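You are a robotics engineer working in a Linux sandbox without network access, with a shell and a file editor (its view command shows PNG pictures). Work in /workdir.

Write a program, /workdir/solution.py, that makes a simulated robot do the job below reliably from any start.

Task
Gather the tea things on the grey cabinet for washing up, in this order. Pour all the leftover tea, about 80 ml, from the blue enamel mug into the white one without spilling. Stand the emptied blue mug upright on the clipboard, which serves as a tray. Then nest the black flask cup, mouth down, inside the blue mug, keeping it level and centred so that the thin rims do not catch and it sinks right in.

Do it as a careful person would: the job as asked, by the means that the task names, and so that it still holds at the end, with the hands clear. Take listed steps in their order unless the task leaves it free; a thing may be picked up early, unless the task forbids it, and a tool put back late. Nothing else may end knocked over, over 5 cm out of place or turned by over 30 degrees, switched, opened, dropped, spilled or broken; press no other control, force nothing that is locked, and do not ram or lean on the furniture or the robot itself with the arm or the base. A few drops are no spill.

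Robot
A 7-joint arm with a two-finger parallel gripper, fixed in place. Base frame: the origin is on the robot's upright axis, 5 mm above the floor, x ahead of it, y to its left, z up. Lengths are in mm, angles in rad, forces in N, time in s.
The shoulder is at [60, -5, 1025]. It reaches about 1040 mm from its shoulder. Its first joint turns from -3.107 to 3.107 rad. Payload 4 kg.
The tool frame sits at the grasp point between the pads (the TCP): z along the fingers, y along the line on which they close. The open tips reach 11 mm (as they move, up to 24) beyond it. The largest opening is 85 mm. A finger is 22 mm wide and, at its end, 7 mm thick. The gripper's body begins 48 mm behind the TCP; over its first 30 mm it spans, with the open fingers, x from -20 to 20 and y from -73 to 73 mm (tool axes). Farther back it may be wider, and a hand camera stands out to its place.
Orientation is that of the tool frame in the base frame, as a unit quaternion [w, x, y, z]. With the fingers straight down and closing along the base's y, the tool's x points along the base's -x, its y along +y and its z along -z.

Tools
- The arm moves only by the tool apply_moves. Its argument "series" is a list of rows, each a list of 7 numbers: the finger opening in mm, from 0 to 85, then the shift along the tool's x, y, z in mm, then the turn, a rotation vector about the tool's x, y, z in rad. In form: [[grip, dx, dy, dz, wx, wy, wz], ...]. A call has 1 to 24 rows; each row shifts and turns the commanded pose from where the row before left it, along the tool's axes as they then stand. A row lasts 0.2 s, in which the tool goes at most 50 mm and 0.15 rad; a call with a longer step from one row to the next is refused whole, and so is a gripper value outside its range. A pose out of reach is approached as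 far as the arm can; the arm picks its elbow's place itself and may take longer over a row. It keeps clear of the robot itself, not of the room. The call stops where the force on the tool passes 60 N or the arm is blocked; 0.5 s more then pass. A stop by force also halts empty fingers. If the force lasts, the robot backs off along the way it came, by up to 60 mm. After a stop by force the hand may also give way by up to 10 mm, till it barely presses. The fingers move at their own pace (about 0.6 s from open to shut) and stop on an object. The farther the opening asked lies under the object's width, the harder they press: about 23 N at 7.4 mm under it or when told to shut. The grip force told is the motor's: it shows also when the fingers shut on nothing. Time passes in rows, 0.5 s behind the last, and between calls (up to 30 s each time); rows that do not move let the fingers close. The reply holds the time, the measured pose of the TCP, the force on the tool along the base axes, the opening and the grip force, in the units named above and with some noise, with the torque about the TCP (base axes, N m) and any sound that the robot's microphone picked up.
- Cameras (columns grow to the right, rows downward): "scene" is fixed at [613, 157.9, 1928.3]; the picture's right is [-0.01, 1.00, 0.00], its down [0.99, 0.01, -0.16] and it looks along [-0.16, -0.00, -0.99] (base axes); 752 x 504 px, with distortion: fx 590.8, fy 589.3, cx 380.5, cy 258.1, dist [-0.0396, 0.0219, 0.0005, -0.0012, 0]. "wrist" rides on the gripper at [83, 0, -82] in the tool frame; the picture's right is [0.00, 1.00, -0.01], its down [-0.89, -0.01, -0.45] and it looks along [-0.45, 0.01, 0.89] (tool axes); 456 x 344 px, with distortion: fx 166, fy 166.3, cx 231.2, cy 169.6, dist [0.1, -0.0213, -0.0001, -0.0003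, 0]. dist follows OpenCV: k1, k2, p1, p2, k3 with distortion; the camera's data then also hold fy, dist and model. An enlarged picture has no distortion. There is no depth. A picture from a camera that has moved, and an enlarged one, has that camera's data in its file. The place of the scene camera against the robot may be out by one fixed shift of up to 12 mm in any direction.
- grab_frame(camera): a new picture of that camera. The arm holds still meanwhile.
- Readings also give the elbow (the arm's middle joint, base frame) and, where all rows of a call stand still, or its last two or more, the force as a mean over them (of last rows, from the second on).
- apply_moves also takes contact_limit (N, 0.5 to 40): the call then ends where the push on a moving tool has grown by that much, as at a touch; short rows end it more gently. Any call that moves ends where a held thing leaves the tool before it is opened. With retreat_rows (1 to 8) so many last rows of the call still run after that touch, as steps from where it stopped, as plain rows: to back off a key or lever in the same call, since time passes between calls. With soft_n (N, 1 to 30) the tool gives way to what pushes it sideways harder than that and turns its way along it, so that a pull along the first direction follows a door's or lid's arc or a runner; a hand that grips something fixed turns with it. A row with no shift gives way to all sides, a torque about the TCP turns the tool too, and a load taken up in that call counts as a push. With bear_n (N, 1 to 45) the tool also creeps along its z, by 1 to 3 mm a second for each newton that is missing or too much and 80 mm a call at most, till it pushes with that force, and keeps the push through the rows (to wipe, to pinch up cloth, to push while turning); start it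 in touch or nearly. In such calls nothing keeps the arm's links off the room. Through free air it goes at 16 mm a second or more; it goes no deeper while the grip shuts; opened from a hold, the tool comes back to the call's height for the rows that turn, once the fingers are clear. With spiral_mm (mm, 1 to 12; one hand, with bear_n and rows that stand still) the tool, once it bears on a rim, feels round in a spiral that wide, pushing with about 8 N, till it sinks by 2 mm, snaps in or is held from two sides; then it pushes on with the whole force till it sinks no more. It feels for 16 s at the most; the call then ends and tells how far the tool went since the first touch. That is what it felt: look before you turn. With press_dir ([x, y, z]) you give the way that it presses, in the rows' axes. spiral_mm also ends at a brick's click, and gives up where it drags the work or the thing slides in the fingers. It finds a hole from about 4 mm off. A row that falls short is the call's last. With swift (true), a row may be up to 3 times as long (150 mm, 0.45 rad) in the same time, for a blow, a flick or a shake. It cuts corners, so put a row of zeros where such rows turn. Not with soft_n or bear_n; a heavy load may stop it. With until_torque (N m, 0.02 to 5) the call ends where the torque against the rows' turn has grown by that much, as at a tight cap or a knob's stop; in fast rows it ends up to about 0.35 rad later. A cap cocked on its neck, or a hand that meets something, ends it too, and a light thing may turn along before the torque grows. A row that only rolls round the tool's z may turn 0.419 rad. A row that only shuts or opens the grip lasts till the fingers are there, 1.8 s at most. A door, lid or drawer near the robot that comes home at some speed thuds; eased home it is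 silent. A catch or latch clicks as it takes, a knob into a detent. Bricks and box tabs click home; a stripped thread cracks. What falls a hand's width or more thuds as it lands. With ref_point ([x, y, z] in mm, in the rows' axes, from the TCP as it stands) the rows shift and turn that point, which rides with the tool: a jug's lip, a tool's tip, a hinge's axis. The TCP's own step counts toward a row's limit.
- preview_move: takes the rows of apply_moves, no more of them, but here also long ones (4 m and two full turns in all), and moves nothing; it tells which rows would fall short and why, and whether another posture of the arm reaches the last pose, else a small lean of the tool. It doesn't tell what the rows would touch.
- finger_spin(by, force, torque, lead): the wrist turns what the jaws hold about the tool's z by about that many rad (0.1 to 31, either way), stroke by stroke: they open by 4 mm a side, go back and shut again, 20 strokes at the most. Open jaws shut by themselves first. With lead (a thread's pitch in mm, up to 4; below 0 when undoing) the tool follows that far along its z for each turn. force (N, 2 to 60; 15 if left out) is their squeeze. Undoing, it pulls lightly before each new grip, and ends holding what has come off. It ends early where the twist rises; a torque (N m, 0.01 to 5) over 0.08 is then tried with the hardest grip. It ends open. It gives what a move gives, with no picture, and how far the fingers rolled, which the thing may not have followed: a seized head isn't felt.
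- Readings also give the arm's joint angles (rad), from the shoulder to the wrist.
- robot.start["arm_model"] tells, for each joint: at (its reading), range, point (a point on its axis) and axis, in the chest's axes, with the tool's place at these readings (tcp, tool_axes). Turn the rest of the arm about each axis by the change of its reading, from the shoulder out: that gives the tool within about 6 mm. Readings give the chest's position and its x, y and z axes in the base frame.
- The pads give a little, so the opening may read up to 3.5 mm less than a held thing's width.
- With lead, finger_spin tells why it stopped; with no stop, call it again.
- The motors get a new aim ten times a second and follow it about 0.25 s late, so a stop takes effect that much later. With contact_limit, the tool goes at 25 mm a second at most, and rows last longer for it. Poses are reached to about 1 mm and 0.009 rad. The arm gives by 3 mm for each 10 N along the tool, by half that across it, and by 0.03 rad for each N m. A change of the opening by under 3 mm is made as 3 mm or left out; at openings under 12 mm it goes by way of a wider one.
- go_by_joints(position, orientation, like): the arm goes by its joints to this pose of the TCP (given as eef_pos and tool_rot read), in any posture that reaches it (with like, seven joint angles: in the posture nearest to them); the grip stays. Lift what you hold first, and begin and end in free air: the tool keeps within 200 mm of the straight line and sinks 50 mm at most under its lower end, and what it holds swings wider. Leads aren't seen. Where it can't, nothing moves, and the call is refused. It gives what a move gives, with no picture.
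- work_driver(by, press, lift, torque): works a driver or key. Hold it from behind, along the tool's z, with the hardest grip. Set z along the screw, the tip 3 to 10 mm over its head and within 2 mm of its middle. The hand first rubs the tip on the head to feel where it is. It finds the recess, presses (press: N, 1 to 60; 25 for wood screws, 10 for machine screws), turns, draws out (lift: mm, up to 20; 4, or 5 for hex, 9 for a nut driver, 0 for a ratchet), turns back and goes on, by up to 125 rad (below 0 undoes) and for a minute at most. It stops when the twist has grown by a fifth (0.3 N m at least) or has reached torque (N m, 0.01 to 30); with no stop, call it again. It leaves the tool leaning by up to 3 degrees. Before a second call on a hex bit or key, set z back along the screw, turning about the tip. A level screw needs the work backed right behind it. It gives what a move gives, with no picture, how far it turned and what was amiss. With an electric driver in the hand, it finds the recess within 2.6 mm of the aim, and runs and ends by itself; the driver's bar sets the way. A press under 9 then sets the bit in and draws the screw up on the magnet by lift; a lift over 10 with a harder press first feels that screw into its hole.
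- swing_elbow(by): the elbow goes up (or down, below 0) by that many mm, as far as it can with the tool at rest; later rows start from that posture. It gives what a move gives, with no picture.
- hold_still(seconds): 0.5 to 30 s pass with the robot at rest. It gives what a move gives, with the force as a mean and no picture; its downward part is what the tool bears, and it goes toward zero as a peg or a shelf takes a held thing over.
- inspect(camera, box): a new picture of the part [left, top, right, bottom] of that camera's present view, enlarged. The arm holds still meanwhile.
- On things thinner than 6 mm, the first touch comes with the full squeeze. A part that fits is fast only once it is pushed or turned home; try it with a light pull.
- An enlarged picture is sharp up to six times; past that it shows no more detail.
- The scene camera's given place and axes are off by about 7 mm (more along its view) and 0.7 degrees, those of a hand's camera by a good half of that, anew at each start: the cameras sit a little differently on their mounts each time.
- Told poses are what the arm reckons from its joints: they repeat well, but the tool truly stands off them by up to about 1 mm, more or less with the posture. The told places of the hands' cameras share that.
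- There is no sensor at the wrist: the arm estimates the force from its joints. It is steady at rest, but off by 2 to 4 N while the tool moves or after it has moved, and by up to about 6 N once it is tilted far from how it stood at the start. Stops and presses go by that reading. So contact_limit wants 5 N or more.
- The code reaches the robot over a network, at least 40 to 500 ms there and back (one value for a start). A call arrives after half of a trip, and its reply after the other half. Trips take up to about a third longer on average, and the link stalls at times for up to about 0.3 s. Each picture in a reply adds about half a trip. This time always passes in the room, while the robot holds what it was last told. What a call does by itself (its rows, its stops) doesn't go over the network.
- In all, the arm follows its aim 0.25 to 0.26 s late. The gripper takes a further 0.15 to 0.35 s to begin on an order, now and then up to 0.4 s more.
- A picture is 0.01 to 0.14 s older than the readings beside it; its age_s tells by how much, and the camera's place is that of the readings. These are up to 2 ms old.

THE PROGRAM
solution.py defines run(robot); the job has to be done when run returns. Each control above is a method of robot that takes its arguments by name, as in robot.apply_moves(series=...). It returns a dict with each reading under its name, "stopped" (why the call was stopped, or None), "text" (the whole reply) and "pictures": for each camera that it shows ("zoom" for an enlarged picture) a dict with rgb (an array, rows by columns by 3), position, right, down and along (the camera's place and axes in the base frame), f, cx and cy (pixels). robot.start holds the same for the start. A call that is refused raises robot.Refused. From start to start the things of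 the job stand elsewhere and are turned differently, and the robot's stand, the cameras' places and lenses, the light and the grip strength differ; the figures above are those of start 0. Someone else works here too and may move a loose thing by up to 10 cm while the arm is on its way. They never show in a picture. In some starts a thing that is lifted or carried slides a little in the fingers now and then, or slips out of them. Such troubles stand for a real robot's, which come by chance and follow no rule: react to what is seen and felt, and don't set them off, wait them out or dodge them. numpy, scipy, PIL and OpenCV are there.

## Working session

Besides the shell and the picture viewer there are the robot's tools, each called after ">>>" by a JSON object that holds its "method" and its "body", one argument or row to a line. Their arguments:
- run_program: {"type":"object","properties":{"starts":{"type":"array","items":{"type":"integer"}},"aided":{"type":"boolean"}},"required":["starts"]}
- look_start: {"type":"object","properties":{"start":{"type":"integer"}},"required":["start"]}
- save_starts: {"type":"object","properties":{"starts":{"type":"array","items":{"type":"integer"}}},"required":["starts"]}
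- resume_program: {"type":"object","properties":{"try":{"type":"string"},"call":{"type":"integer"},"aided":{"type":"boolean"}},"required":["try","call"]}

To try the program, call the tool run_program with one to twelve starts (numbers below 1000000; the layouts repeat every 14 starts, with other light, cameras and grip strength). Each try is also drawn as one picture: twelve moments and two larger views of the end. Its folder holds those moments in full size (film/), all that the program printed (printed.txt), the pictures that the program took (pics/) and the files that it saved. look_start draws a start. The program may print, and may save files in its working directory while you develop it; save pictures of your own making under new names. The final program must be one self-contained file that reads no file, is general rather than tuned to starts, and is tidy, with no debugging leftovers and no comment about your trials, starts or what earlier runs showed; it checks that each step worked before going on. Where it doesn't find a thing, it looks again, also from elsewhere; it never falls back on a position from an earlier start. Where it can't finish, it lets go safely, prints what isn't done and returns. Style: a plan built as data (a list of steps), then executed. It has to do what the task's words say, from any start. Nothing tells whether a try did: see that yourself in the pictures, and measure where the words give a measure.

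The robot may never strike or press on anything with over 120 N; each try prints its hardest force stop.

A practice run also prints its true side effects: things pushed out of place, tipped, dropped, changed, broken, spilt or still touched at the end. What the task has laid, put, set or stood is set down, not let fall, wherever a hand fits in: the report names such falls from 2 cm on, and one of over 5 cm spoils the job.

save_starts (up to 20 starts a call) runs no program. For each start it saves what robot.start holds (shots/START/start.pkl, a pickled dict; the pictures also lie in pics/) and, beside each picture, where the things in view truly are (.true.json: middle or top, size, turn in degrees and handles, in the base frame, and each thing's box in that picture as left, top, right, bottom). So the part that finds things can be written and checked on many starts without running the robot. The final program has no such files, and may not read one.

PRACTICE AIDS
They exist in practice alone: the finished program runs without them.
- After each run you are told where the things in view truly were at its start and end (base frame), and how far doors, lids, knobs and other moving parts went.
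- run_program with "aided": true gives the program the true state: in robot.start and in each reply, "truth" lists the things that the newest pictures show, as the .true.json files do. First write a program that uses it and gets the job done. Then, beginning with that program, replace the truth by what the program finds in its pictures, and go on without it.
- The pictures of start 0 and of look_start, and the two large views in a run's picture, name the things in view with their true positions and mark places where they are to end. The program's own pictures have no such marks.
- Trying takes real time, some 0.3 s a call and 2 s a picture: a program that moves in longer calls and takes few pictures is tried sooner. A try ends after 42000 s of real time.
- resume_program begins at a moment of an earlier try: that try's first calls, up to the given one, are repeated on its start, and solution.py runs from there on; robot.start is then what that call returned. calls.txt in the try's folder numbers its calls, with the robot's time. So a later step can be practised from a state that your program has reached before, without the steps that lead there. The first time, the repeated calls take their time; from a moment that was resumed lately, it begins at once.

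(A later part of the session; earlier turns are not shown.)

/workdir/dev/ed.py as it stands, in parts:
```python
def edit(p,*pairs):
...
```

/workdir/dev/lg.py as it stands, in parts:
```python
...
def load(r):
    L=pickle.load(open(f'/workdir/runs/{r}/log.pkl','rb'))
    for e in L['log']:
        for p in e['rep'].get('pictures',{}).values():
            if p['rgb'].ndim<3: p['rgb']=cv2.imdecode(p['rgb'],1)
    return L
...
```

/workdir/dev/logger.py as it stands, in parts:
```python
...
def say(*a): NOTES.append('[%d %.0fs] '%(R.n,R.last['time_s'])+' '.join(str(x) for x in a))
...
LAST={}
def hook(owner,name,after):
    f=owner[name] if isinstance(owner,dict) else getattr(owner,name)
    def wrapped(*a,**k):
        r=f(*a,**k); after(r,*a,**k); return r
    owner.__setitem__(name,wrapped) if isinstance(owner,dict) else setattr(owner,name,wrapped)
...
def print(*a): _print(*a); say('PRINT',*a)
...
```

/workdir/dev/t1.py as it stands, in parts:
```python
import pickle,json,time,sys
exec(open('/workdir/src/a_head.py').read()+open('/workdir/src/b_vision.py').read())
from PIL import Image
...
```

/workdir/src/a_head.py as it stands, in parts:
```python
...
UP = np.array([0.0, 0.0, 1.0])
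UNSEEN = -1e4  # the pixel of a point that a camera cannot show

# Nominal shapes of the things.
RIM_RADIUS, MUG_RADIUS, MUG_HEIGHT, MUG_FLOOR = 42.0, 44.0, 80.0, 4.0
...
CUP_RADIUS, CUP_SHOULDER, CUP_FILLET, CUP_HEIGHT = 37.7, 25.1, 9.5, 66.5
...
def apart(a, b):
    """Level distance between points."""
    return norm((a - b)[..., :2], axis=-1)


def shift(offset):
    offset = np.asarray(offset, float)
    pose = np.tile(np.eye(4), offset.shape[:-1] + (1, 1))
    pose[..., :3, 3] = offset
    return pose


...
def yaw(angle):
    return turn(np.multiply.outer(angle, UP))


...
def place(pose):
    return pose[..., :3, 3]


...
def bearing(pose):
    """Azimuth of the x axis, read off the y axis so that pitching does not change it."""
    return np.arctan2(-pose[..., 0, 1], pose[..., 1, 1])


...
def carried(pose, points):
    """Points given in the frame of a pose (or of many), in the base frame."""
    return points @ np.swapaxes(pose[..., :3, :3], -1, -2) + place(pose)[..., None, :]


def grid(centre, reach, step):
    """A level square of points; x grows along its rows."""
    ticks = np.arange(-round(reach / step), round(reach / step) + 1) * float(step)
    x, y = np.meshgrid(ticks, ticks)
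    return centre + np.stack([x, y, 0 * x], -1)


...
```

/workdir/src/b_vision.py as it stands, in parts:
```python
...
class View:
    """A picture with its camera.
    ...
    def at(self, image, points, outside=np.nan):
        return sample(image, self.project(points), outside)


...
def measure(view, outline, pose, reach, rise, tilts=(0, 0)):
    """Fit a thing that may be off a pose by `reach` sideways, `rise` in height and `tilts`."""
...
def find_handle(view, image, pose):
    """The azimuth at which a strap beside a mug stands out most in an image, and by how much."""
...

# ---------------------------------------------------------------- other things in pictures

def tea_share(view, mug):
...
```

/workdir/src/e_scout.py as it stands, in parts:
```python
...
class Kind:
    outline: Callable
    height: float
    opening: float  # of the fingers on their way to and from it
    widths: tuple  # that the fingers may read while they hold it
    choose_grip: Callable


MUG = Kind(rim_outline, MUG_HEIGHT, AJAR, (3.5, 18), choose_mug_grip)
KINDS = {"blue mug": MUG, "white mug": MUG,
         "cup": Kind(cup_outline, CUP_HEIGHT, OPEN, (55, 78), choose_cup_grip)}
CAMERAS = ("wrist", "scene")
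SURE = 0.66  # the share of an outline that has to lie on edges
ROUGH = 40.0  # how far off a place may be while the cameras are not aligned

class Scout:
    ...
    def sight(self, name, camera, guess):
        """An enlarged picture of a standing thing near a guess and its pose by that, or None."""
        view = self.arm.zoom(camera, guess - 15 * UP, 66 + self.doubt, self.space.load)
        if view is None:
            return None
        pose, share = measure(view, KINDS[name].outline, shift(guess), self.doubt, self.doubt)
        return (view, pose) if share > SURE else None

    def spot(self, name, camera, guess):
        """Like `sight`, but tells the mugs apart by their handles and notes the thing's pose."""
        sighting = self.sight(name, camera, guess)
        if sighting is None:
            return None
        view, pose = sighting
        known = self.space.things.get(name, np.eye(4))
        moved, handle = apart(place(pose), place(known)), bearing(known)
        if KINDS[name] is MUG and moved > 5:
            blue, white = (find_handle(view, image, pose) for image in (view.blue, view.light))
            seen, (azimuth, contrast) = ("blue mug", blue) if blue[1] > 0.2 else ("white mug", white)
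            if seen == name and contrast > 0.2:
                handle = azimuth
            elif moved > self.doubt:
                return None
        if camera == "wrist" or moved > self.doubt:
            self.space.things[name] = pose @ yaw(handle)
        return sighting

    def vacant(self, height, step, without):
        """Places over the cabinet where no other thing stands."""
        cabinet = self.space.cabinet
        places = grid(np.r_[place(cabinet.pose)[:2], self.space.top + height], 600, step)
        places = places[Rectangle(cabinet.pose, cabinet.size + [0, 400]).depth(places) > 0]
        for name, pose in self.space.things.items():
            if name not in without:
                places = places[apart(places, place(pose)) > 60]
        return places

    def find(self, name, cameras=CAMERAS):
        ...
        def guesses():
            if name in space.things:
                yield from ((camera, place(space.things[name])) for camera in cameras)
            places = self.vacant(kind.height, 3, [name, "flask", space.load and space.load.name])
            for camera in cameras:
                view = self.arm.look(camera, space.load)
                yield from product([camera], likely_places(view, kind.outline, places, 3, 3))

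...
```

```bash
cd /workdir && cat src/f_job.py dev/logger.py dev/mk.sh dev/ed.py
```

```text
# ---------------------------------------------------------------- the job

GENTLY = {"speed": 80.0, "rate": 0.4}
POUR_STAGES = ((BRINK, 14, 0.07), (14, 17, 0.07), (17, 20, 0.07), (20, 23, 0.15))  # TILTS, rad/s


class Job:
    """The steps; each raises Trouble unless it has worked."""

    def __init__(self, robot):
        self.arm = Arm(robot)
        self.space = Workspace(self.arm)
        self.scout = Scout(self.space)
        x, y, _ = place(self.arm.pose) - self.arm.shoulder
        self.lookouts = cycle(np.arctan2(y, x) + np.array([0, -0.45, 0.45]))

    def step_back(self):
        """Take the open hand to the next of some places high up and near the robot."""
        arm = self.arm
        azimuth = next(self.lookouts)
        point = np.r_[(arm.shoulder + 340 * heading(azimuth))[:2], self.space.top + 300]
        arm.fingers(OPEN)
        if "blue mug" in self.space.things and apart(place(arm.pose), arm.shoulder) > 400:
            self.space.go(hover_poses(point, [0], 0))
            return
        if place(arm.pose)[2] < point[2] - 40:
            arm.rise(point[2] - place(arm.pose)[2])
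        arm.take_posture(shift(point) @ yaw(azimuth - np.clip(arm.angles[6], -2, 2)) @ DOWN)

    def holding(self):
        low, high = KINDS[self.space.load.name].widths
        return self.arm.grip == SHUT and low < self.arm.width < high

    def check_load(self):
        view = self.holding() and self.scout.watch_load()
        if not view:
            raise Trouble(f"the {self.space.load.name} does not sit right in the hand")
        return view

    def pick_up(self, name):
        arm, space, kind = self.arm, self.space, KINDS[name]
        self.scout.visit(name)
        for _ in range(3):
            planned = place(space.things[name])
            reach, load = kind.choose_grip(space)
            space.go(reach[None, :1])
            offset = place(self.scout.see(name)[1]) - planned
            if norm(offset) < 4:
                break
        else:
            raise Trouble(f"the {name} does not stay in its place")
        for other in KINDS:
            if other != name:
                self.scout.find(other)
        arm.fingers(kind.opening)
        if arm.follow(shift(offset) @ reach, speed=25, touch=9):
            raise Trouble(f"the fingers met something on their way to the {name}")
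        if apart(place(self.scout.see(name)[1]), planned + offset) > 5:
            raise Trouble(f"the {name} has been moved")
        arm.fingers(SHUT)
        space.load = load
        if not self.holding():
            raise Trouble(f"the fingers missed the {name}")
        arm.rise(CARRY_HEIGHT, speed=35)
        self.check_load()

    def let_go(self):
        """Open the hand, note that its load stands below, and draw back."""
        arm, space, load = self.arm, self.space, self.space.load
        pose, kind = arm.pose @ load.pose, KINDS[load.name]
        top = np.r_[place(pose)[:2], space.top + kind.height]
        space.things[load.name], space.load = shift(top) @ yaw(bearing(pose) + load.handle), None
        arm.fingers(kind.opening)
        arm.rise(60, speed=80)
        arm.fingers(OPEN)

    def carry_over(self, feet, costs=0.0):
        """Bring the load upright over the best of some places where it is to stand."""
        load = self.space.load
        heights = KINDS[load.name].height + np.array([CARRY_HEIGHT, 0, 60])
        poses = shift(feet[:, None] + np.outer(heights, UP))[:, None] @ yaw(around(24))[:, None]
        self.space.go(load.tool(np.concatenate(poses)), costs=np.repeat(costs, 24), **GENTLY)

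    def set_down(self):
        """Lower the load until it bears, and let go."""
        if not self.arm.rise(-CARRY_HEIGHT - 10, speed=15, touch=6):
            raise Trouble(f"nothing bears the {self.space.load.name}")
        self.let_go()

    def pour(self):
        arm, space, scout, load = self.arm, self.space, self.scout, self.space.load
        azimuths = around(36)
        for _ in range(3):
            aim = place(space.things["white mug"])
            poses = pour_poses(space, load, azimuths)
            index = space.go(load.tool(poses), ["white mug"], pour_costs(space, poses), **GENTLY)
            self.check_load()
            if apart(place(scout.see("white mug")[1]), aim) < 5:
                break
        else:
            raise Trouble("the white mug does not stay in its place")

        def tip(first, last, rate):
            stages = np.linspace(first, last, abs(last - first) + 1).round().astype(int)
            arm.follow(load.tool(pour_poses(space, load, azimuths)[index, stages]), 60, rate)

        def tea_left():
            view = self.check_load()
            if apart(place(scout.see("white mug")[1]), aim) > 8:
                raise Trouble("the white mug has been moved")
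            return tea_share(view, arm.pose @ load.pose) > 0.12

        try:
            tip(0, BRINK, 0.25)
            tea_left()
            for stage in POUR_STAGES:
                tip(*stage)
                scout.watch_load()
            arm.wait(2)
            tip(len(TILTS) - 1, BRINK, 0.4)
            if tea_left():
                raise Trouble("tea is left in the blue mug")
        finally:
            arm.wait(0.5)
            if self.holding():
                tip(np.abs(TILTS - tilt(arm.pose @ load.pose)).argmin(), 0, 0.4)

    def stand_on_clipboard(self):
        space, scout = self.space, self.scout
        scout.find("cup")
        scout.find_paper(place(space.paper.pose), 330)
        for _ in range(3):
            aim = place(space.paper.pose)
            self.carry_over(aim[None])
            scout.find_paper(aim, 330)
            self.check_load()
            if apart(place(space.paper.pose), aim) < 15:
                break
        self.carry_over(place(space.paper.pose)[None])
        self.set_down()
        if space.paper.depth(place(scout.see("blue mug")[1])) < MUG_RADIUS:
            raise Trouble("the blue mug does not stand on the clipboard")

    def nest(self):
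        arm, space, load = self.arm, self.space, self.space.load
        way_in = shift([[-80, 0, CUP_HEIGHT + 18], [0, 0, CUP_HEIGHT + 18], [0, 0, 8]])

        def height():
            return place(arm.pose @ load.pose)[2] - rim[2]

        for _ in range(4):
            aim = place(space.things["blue mug"])
            options = load.tool((shift(aim) @ yaw(around(24)))[:, None] @ way_in)
            space.go(options, ["blue mug"], speed=120, rate=0.5)
            arm.wait(0.5)
            rim = place(self.scout.see("blue mug")[1])
            self.check_load()
            if apart(rim, aim) > 8:
                continue
            level = shift(rim) @ yaw(bearing(arm.pose @ load.pose))
            over = load.tool(shift((CUP_HEIGHT + 6) * UP) @ level)
            arm.follow([*load.tool(level @ way_in[:2]), over], speed=60)
            arm.wait(0.5)
            arm.follow([over, load.tool(level)], speed=15, touch=6)
            if height() > 20:
                arm.feel_in()
            if height() < 20 and self.holding():
                self.let_go()
                return
            arm.rise(CUP_HEIGHT + 18 - height(), speed=30)
        raise Trouble("the cup does not go into the blue mug")

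    def check_nest(self):
        """The mug must stand on the clipboard with the cup's end level and below its rim."""
        view, mug = self.scout.visit("blue mug", lean=25, distance=90)
        seat = shift((MUG_FLOOR + CUP_HEIGHT - MUG_HEIGHT) * UP) @ mug
        cup, share = measure(view, cup_top_outline, seat, 5, 20)
        if share <= SURE or norm(place(cup) - place(seat)) > 7:
            raise Trouble("the cup has not sunk right in")
        self.scout.find_paper(place(mug), 330)
        if self.space.paper.depth(place(mug)) < MUG_RADIUS:
            raise Trouble("the blue mug does not stand on the clipboard")

    def recover(self):
        """Put down what is held on a free spot nearby, and step back to look from elsewhere."""
        arm, space = self.arm, self.space
        arm.wait(1)
        if space.load and self.holding():
            feet = self.scout.vacant(0, 30, [space.load.name])
            room = np.min([space.cabinet.depth(feet), -space.paper.depth(feet) - 15]
                          + [apart(feet, top) - radius
                             for top, radius in space.posts([space.load.name])], 0)
            costs = apart(feet, place(arm.pose @ space.load.pose)) / 400 + (room < 70) * 10
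            best = np.argsort(costs)[:12]
            self.carry_over(feet[best], costs[best])
            self.set_down()
        elif space.load:
            self.let_go()
        elif place(arm.pose)[2] < space.top + MUG_HEIGHT + 40:
            arm.rise(60, speed=80)
        self.step_back()


@dataclass
class Step:
    goal: str
    do: Callable
    holding: str = ""  # what has to be picked up for it


def make_plan(job):
    return [
        Step("take the hand out of the view", job.step_back),
        Step("find the things on the cabinet", job.scout.survey),
        Step("calibrate the hand camera", job.scout.calibrate_hand_camera),
        Step("align the scene camera", job.scout.align_scene_camera),
        Step("measure the white mug and the flask", job.scout.look_round),
        Step("pour the tea into the white mug", job.pour, holding="blue mug"),
        Step("stand the blue mug on the clipboard", job.stand_on_clipboard, holding="blue mug"),
        Step("nest the cup in the blue mug", job.nest, holding="cup"),
        Step("see that the cup sits right in", job.check_nest),
    ]


def attempt(job, step, failures, tries=5):
    """Do a step, recovering after each failure; tell whether it has worked."""
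    for _ in range(tries):
        try:
            if step.holding and not job.space.load:
                job.pick_up(step.holding)
            step.do()
            return True
        except failures as trouble:
            print(f"Could not {step.goal}: {trouble}")
        try:
            job.recover()
        except failures as trouble:
            print(f"Could not get clear: {trouble}")
    return False


def run(robot):
    job = Job(robot)
    plan = make_plan(job)
    for number, step in enumerate(plan):
        if not attempt(job, step, (Trouble, robot.Refused)):
            print("Not done: " + "; ".join(left.goal for left in plan[number:]))
            return
    print("The tea is poured, and the cup is nested in the blue mug on the clipboard.")


import pickle, traceback, time as _time
np.set_printoptions(precision=1,suppress=True,linewidth=200)
NOTES=[]
def say(*a): NOTES.append('[%d %.0fs] '%(R.n,R.last['time_s'])+' '.join(str(x) for x in a))
def _axis(t):
    p=np.array(t['centre'])-(14.5*heading(t['yaw']*DEG) if t['name']=='enamel mug' else 0); p[2]=t['foot_top_z'][1]; return p
class Logged:
    def __init__(s,robot):
        s.r=robot; s.start=robot.start; s.Refused=robot.Refused; s.log=[]; s.tag=''; s.last=robot.start; s.n=0; s.T={}
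    def truths(s,T):
        mugs=[t for t in T if t['name']=='enamel mug']
        for t in T:
            n={'flask cup':'cup','vacuum flask':'flask'}.get(t['name'],t['name'])
            if n=='enamel mug':
                n=('blue mug','white mug')[mugs.index(t)] if len(mugs)==2 else 'white mug' if 'white mug' in s.T and apart(_axis(t),_axis(s.T['white mug']))<10 and t['tilt']==0 else 'blue mug'
            o=s.T.get(n); s.T[n]=t; held=J and J.space.load and J.space.load.name==n
            if o and not held and (norm(np.subtract(o['centre'],t['centre']))>2.5 or abs(o['tilt']-t['tilt'])>2): say('TRUTH',n,o['centre'],o['yaw'],'->',t['centre'],t['yaw'],'tilt',t['tilt'],'tcp',s.last['eef_pos'])
    def __getattr__(s,name):
        f=getattr(s.r,name)
        def call(**kw):
            rep=f(**kw); s.n+=1; q=s.last['joint angles'][2]
            where='/'.join(fr.name for fr in traceback.extract_stack()[:-1] if fr.name not in('wrapped','<genexpr>')).split('attempt/')[-1]
            if 'eef_pos' in rep: s.last=rep
            if rep.get('truth'): s.truths(rep['truth'])
            r=dict(rep); r['pictures']={c:dict(p,rgb=cv2.imencode('.png',p['rgb'])[1]) for c,p in rep.get('pictures',{}).items()}
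            sp=J.space
            s.log.append(dict(n=s.n,call=name,kw=kw,tag=where,where=where,rep=r,T=dict(s.T),errors={k:v.copy() for k,v in J.arm.errors.items()},things=dict(sp.things),top=sp.top,
                 cab=sp.cabinet and (sp.cabinet.pose,sp.cabinet.size),paper=sp.paper and (sp.paper.pose,sp.paper.size),load=sp.load and (sp.load.name,sp.load.pose,sp.load.handle),
                 state={k:s.last.get(k) for k in('time_s','eef_pos','tool_rot','width','gripper_force','wrist_force','joint angles','elbow','stopped')}))
            if name=='swing_elbow': say('elbow by %.0f q3 %.2f -> %.2f'%(kw['by'],q,rep['joint angles'][2]))
            for line in rep['text'].split('\n'):
                if name not in('inspect','grab_frame') and not line.startswith(('time_s','eef_pos','tool_rot','wrist_force','moment','width','gripper_force','joint angles','elbow','joints allow','chest','mean force')): say('  >',where,line[:110].replace('the force on the tool changed by as much as was asked; the commanded pose now lies on the ro','TOUCH'),s.last['eef_pos'],s.last['wrist_force'])
            return rep
        return call
LAST={}
def hook(owner,name,after):
    f=owner[name] if isinstance(owner,dict) else getattr(owner,name)
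    def wrapped(*a,**k):
        r=f(*a,**k); after(r,*a,**k); return r
    owner.__setitem__(name,wrapped) if isinstance(owner,dict) else setattr(owner,name,wrapped)
hook(globals(),'measure',lambda r,v,o,p,*a,**k:(LAST.update(m=r),LAST.setdefault('all',[]).append(r[1]),o is cup_top_outline and say('cup top %.2f'%r[1],place(r[0])-place(p))))
hook(globals(),'find_handle',lambda r,*a:LAST.setdefault('h',[]).append('(%.0f %.2f)'%(wrap(r[0])/DEG,r[1])))
hook(globals(),'tea_share',lambda r,*a:say('tea %.2f'%r))
hook(globals(),'find_flask',lambda r,*a:say('flask',r,R.T.get('flask',{}).get('centre')))
hook(globals(),'find_rectangle',lambda r,*a,**k:say('paper' if k['bright'] else 'cabinet','%.2f'%r[1],place(r[0].pose),round(bearing(r[0].pose)/DEG),r[0].size,k['bright'] and R.T.get('clipboard',{}).get('centre')))
hook(Scout,'sight',lambda r,s,n,c,g:say('sight',n,c,*(['%.2f'%LAST['m'][1],'' if r else 'NO',place(LAST['m'][0])]+(['err',place(LAST.pop('m')[0])-_axis(R.T[n])] if n in R.T else [LAST.pop('m') and '']) if 'm' in LAST else ['out of view'])))
hook(Scout,'spot',lambda r,s,n,c,g:LAST.get('h') and say('   handle',*LAST.pop('h'),'true',R.T.get(n,{}).get('yaw'),'' if r else 'REJECTED'))
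hook(Scout,'calibrate_hand_camera',lambda r,s:say('wrist error',s.arm.errors['wrist']/[1,1,1,DEG,DEG,DEG]))
def _load(r,s):
    l=s.space.load; p=s.arm.pose@l.pose; LAST.pop('m',0)
    say('load %.2f'%max(LAST['all'][-3:]),'' if r else 'NO',place(l.pose),'lean %.1f tilt %.1f'%(180-tilt(l.pose)/DEG,tilt(p)/DEG),'w',s.arm.width,R.last['gripper_force'],'q3',s.arm.angles[2])
hook(Scout,'watch_load',_load)
hook(Job,'__init__',lambda r,s,robot:globals().update(J=s))
_print=print
def print(*a): _print(*a); say('PRINT',*a)
_run=run; J=None
def run(robot):
    global R
    R=Logged(robot); R.truths(robot.start.get('truth') or []); t=_time.process_time()
    try: _run(R)
    except Exception: print(traceback.format_exc())
    _print('cpu %.0f'%(_time.process_time()-t),*[n for n in NOTES if 'TRUTH' in n],sep='\n')
    open('notes.txt','w').write('\n'.join(NOTES)+'\n')
    pickle.dump(dict(start=dict(robot.start),log=R.log),open('log.pkl','wb'))
#!/bin/bash
cd /workdir; cat src/[a-z]_*.py "$@" > solution.py; python3 -c "import ast;ast.parse(open('solution.py').read())"
def edit(p,*pairs):
    p='/workdir/'+p; s=open(p).read()
    for a,b in pairs:
        if isinstance(a,tuple):
            i=s.index(a[0]); j=s.index(a[1],i) if a[1] else len(s); s=s[:i]+b+s[j:]
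        else:
            assert a in s,a
            s=s.replace(a,b)
    open(p,'w').write(s)
```

```bash
cd /workdir/dev && python3 - <<'E'
from ed import edit
edit('src/f_job.py',
("cycle(np.arctan2(y, x) + np.array([0, -0.45, 0.45]))","cycle(np.clip(np.arctan2(y, x) + np.array([0, -0.45, 0.45]), -1.4, 1.35))"),
("yaw(azimuth - np.clip(","yaw(azimuth + np.clip("))
E
cd .. && dev/mk.sh dev/logger.py; cat dev/big.py dev/lg.py dev/v.py
```

```text
import sys,re
from lg import load
from PIL import Image,ImageDraw
ims=[]
for run in sys.argv[2:]:
    for e in load(run)['log']:
        for c,p in e['rep'].get('pictures',{}).items():
            k=f"{run} {e['n']} {e['tag']} {c}"
            if re.search(sys.argv[1],k+' '+e['where']):
                im=Image.fromarray(p['rgb']); im.thumbnail((456,347)); ImageDraw.Draw(im).text((3,3),k,fill=(255,255,0)); ims.append(im)
W=Image.new('RGB',(456*4,347*((len(ims)+3)//4)))
for i,im in enumerate(ims): W.paste(im,(i%4*456,i//4*347))
W.save('/workdir/tmp/a.png')
import pickle,sys,re,cv2
def load(r):
    L=pickle.load(open(f'/workdir/runs/{r}/log.pkl','rb'))
    for e in L['log']:
        for p in e['rep'].get('pictures',{}).values():
            if p['rgb'].ndim<3: p['rgb']=cv2.imdecode(p['rgb'],1)
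    return L
if __name__=='__main__':
    for e in load(sys.argv[1])['log'][int(sys.argv[2])-1:int(sys.argv[3])]:
        r=e['rep']
        if 'eef_pos' in r: print(e['n'],e['where'][-30:],len(e['kw'].get('series',[])),r['time_s'],r['eef_pos'],r['joint angles'],r['wrist_force'],r['width'])
import pickle,json,time,sys,re
exec(''.join(open(f'/workdir/src/{f}.py').read() for f in('a_head','b_vision','c_arm','d_pour')))
from PIL import Image
from lg import load
np.set_printoptions(precision=2,suppress=True,linewidth=200); inv=np.linalg.inv
def axis(t):
    p=np.array(t['centre'])-14.5*heading(t['yaw']*DEG); p[2]=t['foot_top_z'][1]; return shift(p)@yaw(t['yaw']*DEG)
def toolof(s):
    t=shift(s['eef_pos']); t[:3,:3]=Rotation.from_quat(np.roll(s['tool_rot'],-1)).as_matrix(); return t
def views(L,pat,cam='zoom',err=np.zeros(6),mask=True):
    out=[]
    for e in L['log']:
        if re.fullmatch(pat,e['tag']) and cam in e['rep'].get('pictures',{}):
            s=e['state']; tool=toolof(s); w=e['kw']['camera']=='wrist'
            v=View(e['rep']['pictures'][cam],err*w,[carried(tool,h) for h in hand_hulls(s['width'])] if w and mask else ()); v.raw=e['rep']['pictures'][cam]['rgb']
            v.tool=tool; v.truth=e['rep'].get('truth'); v.tag=e['tag']; v.n=e['n']
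            out.append(v)
    return out
def overlay(v,px=(),k=1):
    im=np.where(np.isnan(v.rgb),v.raw*.7+[60,0,60],v.raw).astype(np.uint8)
    im=cv2.resize(im,None,fx=k,fy=k,interpolation=cv2.INTER_CUBIC)
    for p in px: cv2.circle(im,tuple(((p+.5)*k-.5).round().astype(int).tolist()),1,(255,0,0),-1)
    return im
def sheet(ims,n=4,name='a'):
    h=max(i.shape[0] for i in ims); w=max(i.shape[1] for i in ims)
    W=np.zeros((h*((len(ims)+n-1)//n),w*n,3),np.uint8)
    for i,im in enumerate(ims): W[i//n*h:i//n*h+im.shape[0],i%n*w:i%n*w+im.shape[1]]=im
    Image.fromarray(W).save(f'/workdir/tmp/{name}.png')
```

>>> {"method": "run_program", "body": {
  "starts": [0],
  "aided": true
}}

```text
start 0: the program ran to its end; ended at 221 s after 103 calls; force stops 0; side effects: clipboard was pushed out of place; picture: runs/010_start0/film.png
truly, at the start (base frame, mm): enamel mug middle [502.0, 57.0, 935.0], turned 122.0 degrees; enamel mug middle [683.0, 9.0, 935.0], turned 147.0 degrees; clipboard middle [462.0, 396.0, 905.0], turned -25.0 degrees; flask cup middle [635.0, 223.0, 928.0], turned -171.0 degrees
truly, at the end (base frame, mm): enamel mug middle [257.0, 546.0, 939.0], turned -138.0 degrees; enamel mug middle [683.0, 9.0, 935.0], turned 147.0 degrees; clipboard middle [276.0, 562.0, 904.0], turned -45.0 degrees; flask cup middle [248.0, 464.0, 936.0], turned -68.0 degrees
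Could not nest the cup in the blue mug: there is no clear way within reach
Could not nest the cup in the blue mug: there is no clear way within reach
Could not nest the cup in the blue mug: there is no clear way within reach
Could not nest the cup in the blue mug: there is no clear way within reach
Could not nest the cup in the blue mug: there is no clear way within reach
Not done: nest the cup in the blue mug; see that the cup sits right in
cpu 51
[70 156s] TRUTH clipboard [462.0, 396.0, 905.0] -25.0 -> [304.0, 543.0, 905.0] -41.0 tilt 0 tcp [420.9, 379.1, 996.3]
[70 156s] TRUTH cup [635.0, 223.0, 928.0] -171.0 -> [404.0, 458.0, 944.0] -134.0 tilt 42 tcp [420.9, 379.1, 996.3]
[74 165s] TRUTH clipboard [304.0, 543.0, 905.0] -41.0 -> [276.0, 562.0, 904.0] -45.0 tilt 1 tcp [316.8, 504.0, 995.0]
[74 165s] TRUTH cup [404.0, 457.0, 944.0] -135.0 -> [250.0, 463.0, 936.0] -75.0 tilt 91 tcp [316.8, 504.0, 995.0]
```

```bash
cd /workdir && cut -c1-190 runs/010_start0/notes.txt
```

```text
[4 4s] paper 0.80 [450.  380.8 904.5] 155 [226.8 313.2] [462.0, 396.0, 905.0]
[4 4s] cabinet 0.50 [546.8 233.7 900. ] 49 [449.9 747.8] False
[6 4s] sight blue mug scene 0.95  [500.1  40.7 972.2] err [-9.6 -4.  -2.8]
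[6 4s]    handle (120 0.53) (98 0.05) true 122.0 
[8 4s] sight white mug scene 0.94  [687.4  -3.3 971.4] err [-7.7 -4.4 -3.6]
[8 4s]    handle (126 0.02) (150 0.65) true 147.0 
[10 4s] sight cup scene 0.84  [626.4 219.5 959.7] err [-8.6 -3.5 -2.3]
[10 4s] flask [842.8  57.7 892.2] None
[10 4s] cabinet 0.53 [546.8 233.7 892.2] 49 [449.9 747.8] False
[12 24s] sight blue mug wrist 0.86  [508.5  42.5 973.2] err [-1.1 -2.2 -1.8]
[12 24s]    handle (126 0.51) (124 0.12) true 122.0 
[14 29s] sight blue mug wrist 0.89  [512.1  42.2 975.8] err [ 2.4 -2.5  0.8]
[16 35s] elbow by 21 q3 -0.88 -> -0.43
[17 35s] sight blue mug wrist 0.91  [512.8  45.7 973.2] err [ 3.1  1.  -1.8]
[19 42s] elbow by 19 q3 -0.74 -> -0.29
[20 42s] sight blue mug wrist 0.82  [508.8  48.8 974.7] err [-0.9  4.1 -0.3]
[20 42s]    handle (122 0.59) (76 0.03) true 122.0 
[20 42s] wrist error [-1.1  3.5 -0.8 -0.1  0.2  0.1]
[21 42s] sight blue mug wrist 0.81  [509.6  45.1 975.4] err [-0.1  0.4  0.4]
[22 42s] sight blue mug scene 0.95  [500.1  40.7 972.3] err [-9.6 -4.  -2.7]
[24 42s] flask [852.4  62.1 895.4] [846.0, 63.0, 1022.0]
[26 48s] sight white mug wrist 0.84  [695.9   2.2 975. ] err [ 0.8  1.1 -0. ]
[27 48s] flask [852.4  62.1 895.4] [846.0, 63.0, 1022.0]
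[30 59s] elbow by 17 q3 0.76 -> 0.54
[31 59s] sight blue mug wrist 0.90  [509.4  45.3 975.8] err [-0.3  0.6  0.8]
[33 66s] sight blue mug wrist 0.89  [509.8  45.5 976.6] err [0.2 0.8 1.6]
[34 66s] sight white mug wrist 0.65 NO [696.8   1.8 978. ] err [1.6 0.7 3. ]
[35 66s] sight white mug scene 0.98  [697.    1.1 974. ] err [ 1.8 -0.  -1. ]
[35 66s] sight cup wrist out of view
[36 66s] sight cup scene 0.92  [636.  223.9 964. ] err [1.  0.9 2. ]
[39 75s] sight blue mug wrist 0.90  [509.5  45.6 976.8] err [-0.2  0.8  1.8]
[42 80s] load 0.90  [  5.3 -37.5  -7.9] lean 30.5 tilt 4.5 w 9.2 22.3 q3 0.344
[44 88s] load 0.97  [  5.4 -37.5  -8.1] lean 30.6 tilt 0.2 w 9.2 23.2 q3 0.405
[45 88s] sight white mug wrist 0.88  [695.3   2.2 976.3] err [0.1 1.1 1.3]
[47 95s] load 0.92  [  5.2 -37.5  -8. ] lean 30.2 tilt 44.4 w 9.2 22.9 q3 0.129
[48 95s] sight white mug wrist 0.84  [695.3   1.1 975.8] err [0.1 0.  0.8]
[48 95s] tea 0.49
[51 107s] load 0.85  [  5.2 -37.5  -7.9] lean 30.2 tilt 70.2 w 9.2 22.8 q3 -0.033
[53 114s] load 0.83  [  5.2 -37.5  -7.9] lean 30.2 tilt 84.9 w 9.2 22.8 q3 -0.12
[55 121s] load 0.93  [  5.2 -37.5  -7.9] lean 29.8 tilt 99.8 w 9.2 22.6 q3 -0.206
[57 126s] load 0.64 NO [  5.2 -37.5  -7.9] lean 29.8 tilt 114.9 w 9.2 22.7 q3 -0.29
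[60 136s] load 0.97  [  5.1 -37.5  -7.8] lean 30.0 tilt 45.4 w 9.2 22.9 q3 0.12
[61 136s] sight white mug wrist 0.86  [694.9   1.2 975.5] err [-0.2  0.1  0.5]
[61 136s] tea 0.00
[64 144s] sight cup wrist 0.21 NO [640.3 229.5 963.3] err [5.3 6.5 1.3]
[65 144s] sight cup scene 0.31 NO [637.7 227.2 956.7] err [ 2.7  4.2 -5.3]
[67 144s] sight cup wrist 0.73  [842.8  64.  983.6] err [ 207.8 -159.    21.6]
[69 144s] paper 0.53 [456.5 387.7 899.9] 155 [226.8 313.2] [462.0, 396.0, 905.0]
[70 156s] TRUTH clipboard [462.0, 396.0, 905.0] -25.0 -> [304.0, 543.0, 905.0] -41.0 tilt 0 tcp [420.9, 379.1, 996.3]
[70 156s] TRUTH cup [635.0, 223.0, 928.0] -171.0 -> [404.0, 458.0, 944.0] -134.0 tilt 42 tcp [420.9, 379.1, 996.3]
[72 156s] paper 0.55 [299.4 536.2 899.9] 139 [226.8 313.2] [304.0, 543.0, 905.0]
[73 156s] load 0.94  [  5.1 -37.5  -7.8] lean 28.8 tilt 1.0 w 8.8 23.2 q3 0.34
[74 165s] TRUTH clipboard [304.0, 543.0, 905.0] -41.0 -> [276.0, 562.0, 904.0] -45.0 tilt 1 tcp [316.8, 504.0, 995.0]
[74 165s] TRUTH cup [404.0, 457.0, 944.0] -135.0 -> [250.0, 463.0, 936.0] -75.0 tilt 91 tcp [316.8, 504.0, 995.0]
[76 165s] paper 0.70 [267.9 555.9 899.9] 134 [226.8 313.2] [276.0, 562.0, 904.0]
[77 165s] load 0.93  [  4.9 -37.7  -7.8] lean 28.3 tilt 0.5 w 8.8 22.8 q3 -0.108
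[80 171s] paper 0.68 [267.9 555.9 899.9] 135 [226.8 313.2] [276.0, 562.0, 904.0]
[81 171s] load 0.87  [  4.8 -37.7  -7.7] lean 28.0 tilt 0.6 w 8.8 22.9 q3 -0.241
[83 180s]   > stand_on_clipboard/set_down/rise/follow stopped in row 12: the force on the tool changed by as much as was asked; the commanded pose now lies on the r [293.4, 529.8, 969.3] [-1
[87 185s] sight blue mug wrist 0.81  [266.9 557.1 979.2] err [-0.9  1.4 -0.8]
[87 185s] PRINT Could not nest the cup in the blue mug: there is no clear way within reach
[91 197s] PRINT Could not nest the cup in the blue mug: there is no clear way within reach
[94 204s] PRINT Could not nest the cup in the blue mug: there is no clear way within reach
[97 209s] PRINT Could not nest the cup in the blue mug: there is no clear way within reach
[100 215s] PRINT Could not nest the cup in the blue mug: there is no clear way within reach
[103 221s] PRINT Not done: nest the cup in the blue mug; see that the cup sits right in
```

View /workdir/runs/010_start0/film.png

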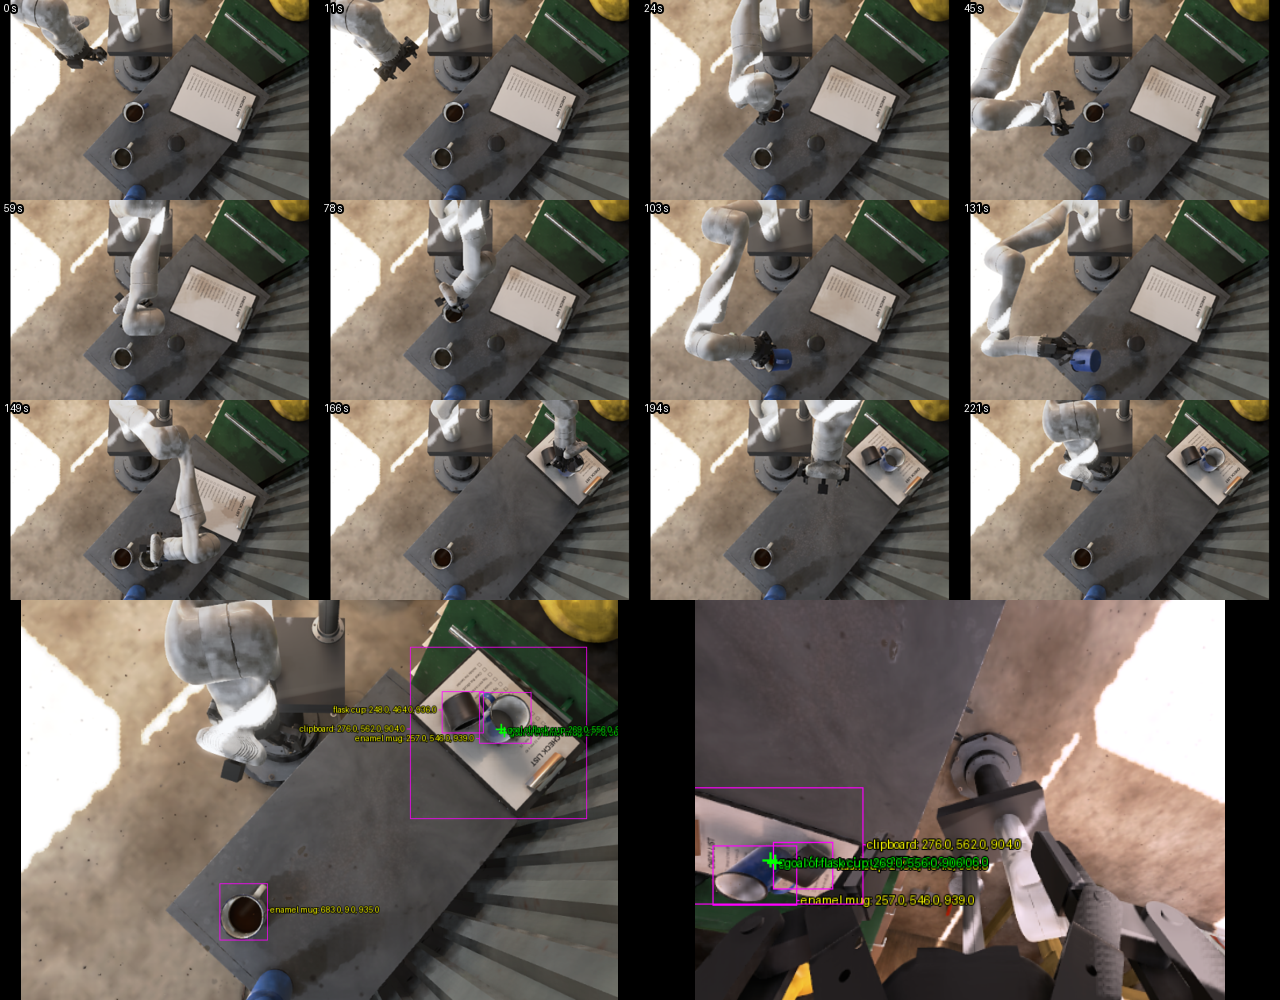

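```bash
cd /workdir/dev && python3 big.py ' (31|34|39|45|61|64|65|66|67|68|69|87) ' 010_start0
```

```text
(no output)
```

View /workdir/tmp/a.png

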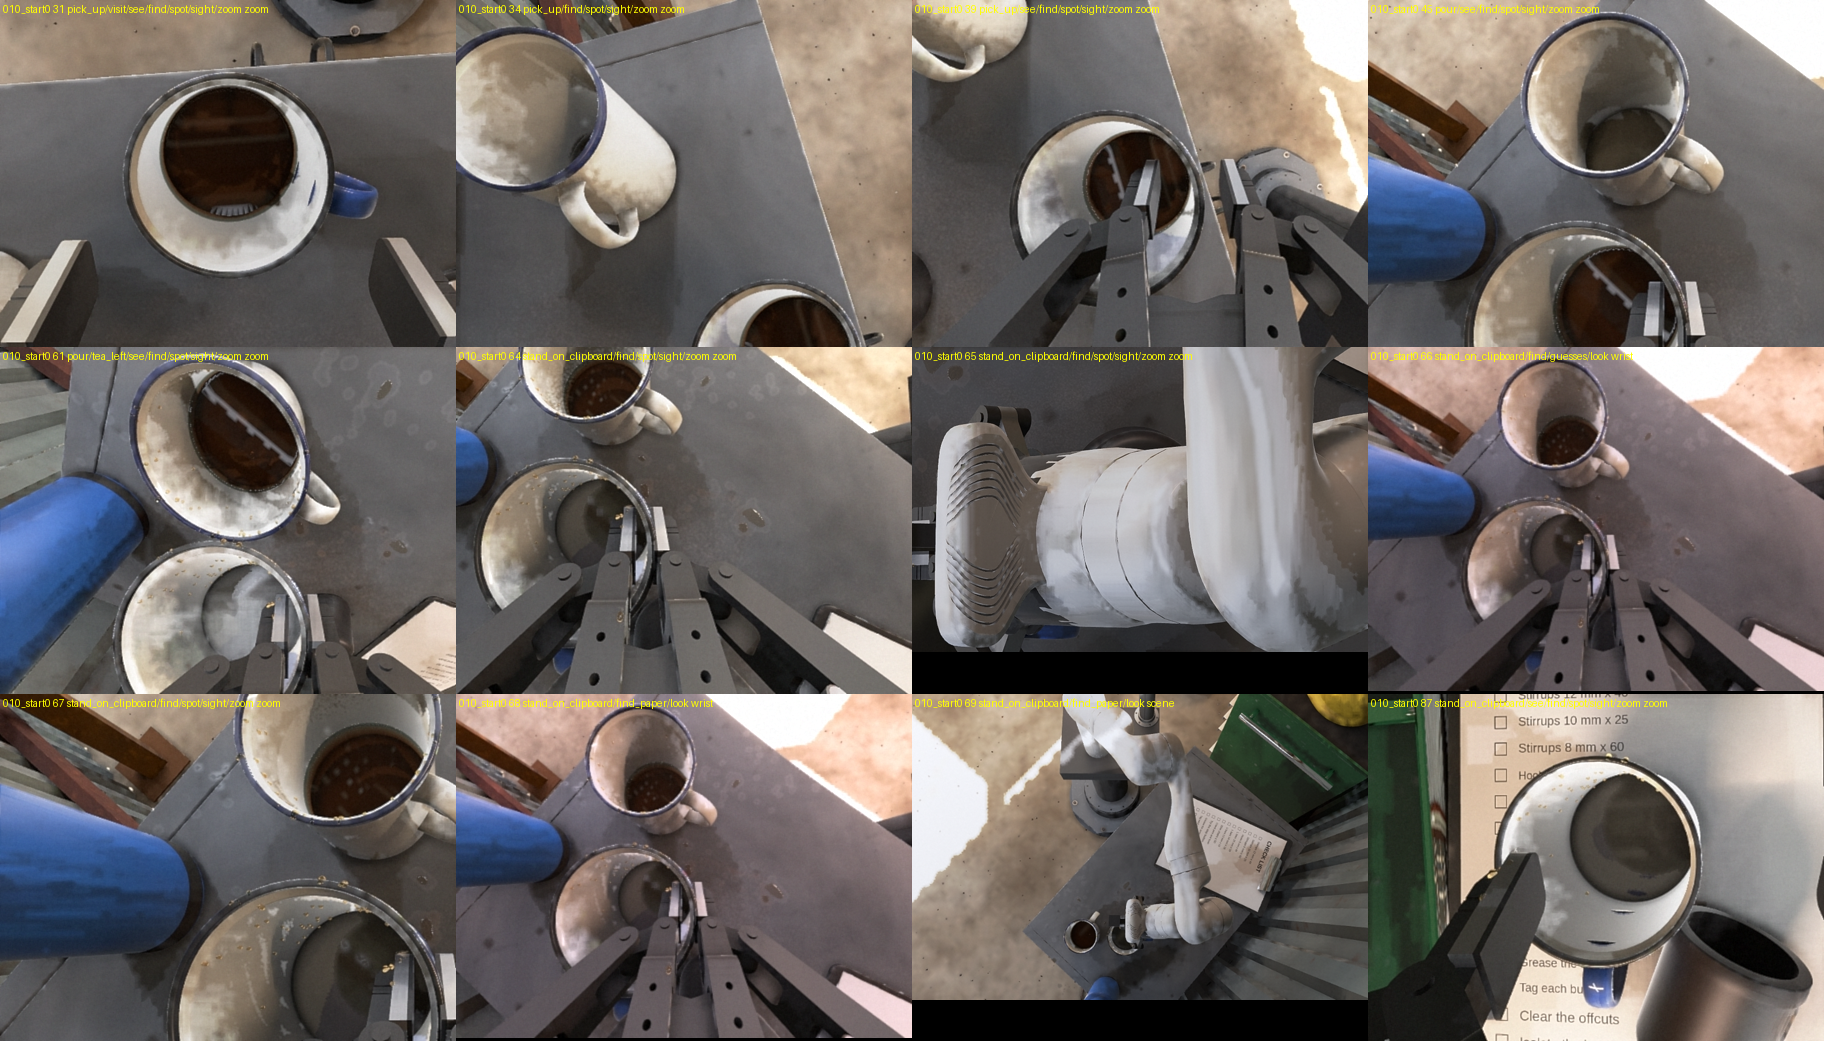

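```bash
cd /workdir/dev && cat > v5.py <<'E'
exec(open('v.py').read())
import glob
rows=[]
for s in range(60):
    st=pickle.load(open(f'/workdir/shots/{s}/start.pkl','rb'))
    for cam in('scene','wrist'):
        T=json.load(open(glob.glob(f'/workdir/shots/{s}/pics/*{cam}.true.json')[0]))
        if s==0 and cam=='scene': print(json.dumps(T)[:1500])
        T=T if isinstance(T,list) else T.get('things') or T.get('truth')
        v=View(st['pictures'][cam],np.zeros(6))
        o=[s,cam,'med %.2f %.2f'%(np.median(v.blue),np.median(v.light))]
        for t in T:
            if t['name'] in('flask cup','vacuum flask'):
                l,u,r,b=t['box']; cx,cy=(l+r)/2,(u+b)/2; w=min(r-l,b-u)/4
                if w<2: continue
                sl=np.s_[int(cy-w):int(cy+w)+1,int(cx-w):int(cx+w)+1]
                o+=[t['name'],'%.2f %.2f'%(np.median(v.blue[sl]),np.median(v.light[sl]))]
                rows.append((t['name'],cam,np.median(v.blue[sl]),np.median(v.light[sl])))
for n in('flask cup','vacuum flask'):
    for c in('scene','wrist'):
        a=np.array([r[2:] for r in rows if r[:2]==(n,c)]); print(n,c,len(a),np.percentile(a,[0,10,50,90,100],axis=0).T)
E
python3 v5.py
```

```text
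{"time_s": 0.0, "things": [{"name": "enamel mug", "centre": [502.0, 57.0, 935.0], "size": [118.0, 86.0, 80.0], "yaw": 122.0, "tilt": 0, "foot_top_z": [895.0, 975.0], "handles": [[472.0, 106.0, 946.0]], "box": [282, 256, 350, 311]}, {"name": "enamel mug", "centre": [683.0, 9.0, 935.0], "size": [118.0, 86.0, 80.0], "yaw": 147.0, "tilt": 0, "foot_top_z": [895.0, 975.0], "handles": [[635.0, 40.0, 946.0]], "box": [250, 357, 310, 428]}, {"name": "clipboard", "centre": [462.0, 396.0, 905.0], "size": [246.0, 345.0, 19.0], "yaw": -25.0, "tilt": 0, "foot_top_z": [895.0, 915.0], "box": [398, 164, 627, 367]}, {"name": "flask cup", "centre": [635.0, 223.0, 928.0], "size": [74.0, 72.0, 66.0], "yaw": -171.0, "tilt": 0, "foot_top_z": [895.0, 962.0], "box": [394, 338, 440, 383]}]}Traceback (most recent call last):
  File "/workdir/dev/v5.py", line 14, in <module>
    l,u,r,b=t['box']; cx,cy=(l+r)/2,(u+b)/2; w=min(r-l,b-u)/4
            ~^^^^^^^
KeyError: 'box'
```

```bash
cd /workdir/dev && sed -i "s/if t\['name'\] in('flask cup','vacuum flask'):/if t['name'] in('flask cup','vacuum flask') and 'box' in t:/; /json.dumps/d" v5.py && python3 v5.py
```

```text
flask cup scene 60 [[-0.15 -0.09 -0.04  0.03  0.06]
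 [ 3.8   4.01  4.15  4.29  4.39]]
flask cup wrist 59 [[-0.2  -0.12 -0.07 -0.    0.09]
 [ 3.8   3.98  4.16  4.38  4.57]]
vacuum flask scene 9 [[0.35 0.39 0.47 0.53 0.54]
 [4.1  4.19 4.26 4.52 4.53]]
vacuum flask wrist 8 [[0.47 0.48 0.63 0.69 0.76]
 [4.44 4.47 4.54 4.63 4.66]]
```

```bash
cd /workdir/dev && python3 - <<'E'
from ed import edit
edit('src/b_vision.py',
("""# ---------------------------------------------------------------- other things in pictures
""",'''def which_mug(view, pose):
    """The name of a mug by its handle's colour, or None, and the azimuth of the handle."""
    for name, image in (("blue mug", view.blue), ("white mug", view.light)):
        azimuth, contrast = find_handle(view, image, pose)
        if contrast > 0.2:
            return name, azimuth
    return None, 0.0


def which_cup(view, pose):
    """The cup's name, or None if its outline has met the blue flask or a mug, and an azimuth."""
    body = carried(pose, grid(-15 * UP, 16, 4).reshape(-1, 3))
    black = (np.abs(view.at(view.blue, body)) < 0.28) & (view.at(view.light, body) < 4.9)
    rim = shift((MUG_HEIGHT - CUP_HEIGHT) * UP) @ pose
    is_cup = black.mean() > 0.5 and measure(view, rim_outline, rim, 25, 5)[1] < SURE
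    return "cup" if is_cup else None, 0.0


# ---------------------------------------------------------------- other things in pictures
'''))
edit('src/a_head.py',("""a camera cannot show
""","""a camera cannot show
SURE = 0.66  # the share of an outline that has to lie on edges
"""))
edit('src/e_scout.py',
("SURE = 0.66  # the share of an outline that has to lie on edges\n",""),
("    outline: Callable\n","    outline: Callable\n    identify: Callable\n"),
("Kind(rim_outline, ","Kind(rim_outline, which_mug, "),("Kind(cup_outline, ","Kind(cup_outline, which_cup, "),
(('    def spot(','    def vacant'),'''    def spot(self, name, camera, guess):
        """Like `sight`, but makes sure that it is this thing and notes its pose."""
        sighting = self.sight(name, camera, guess)
        if sighting is None:
            return None
        view, pose = sighting
        known = self.space.things.get(name, np.eye(4))
        moved, handle = apart(place(pose), place(known)), bearing(known)
        if moved > 5:
            seen, azimuth = KINDS[name].identify(view, pose)
            if seen == name:
                handle = azimuth
            elif moved > self.doubt:
                return None
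        if camera == "wrist" or moved > self.doubt:
            self.space.things[name] = pose @ yaw(handle)
        return sighting

'''),
('[name, "flask", space.load and space.load.name]','[name, space.load and space.load.name]'),
)
edit('dev/logger.py',("hook(globals(),'tea_share'","hook(KINDS['cup'],'identify',lambda r,*a:say('   cup?',r[0],'rim %.2f'%LAST['all'][-1],LAST.pop('m',0) and ''))\nhook(globals(),'tea_share'"))
E
cd .. && dev/mk.sh dev/logger.py
```

```text
(no output)
```

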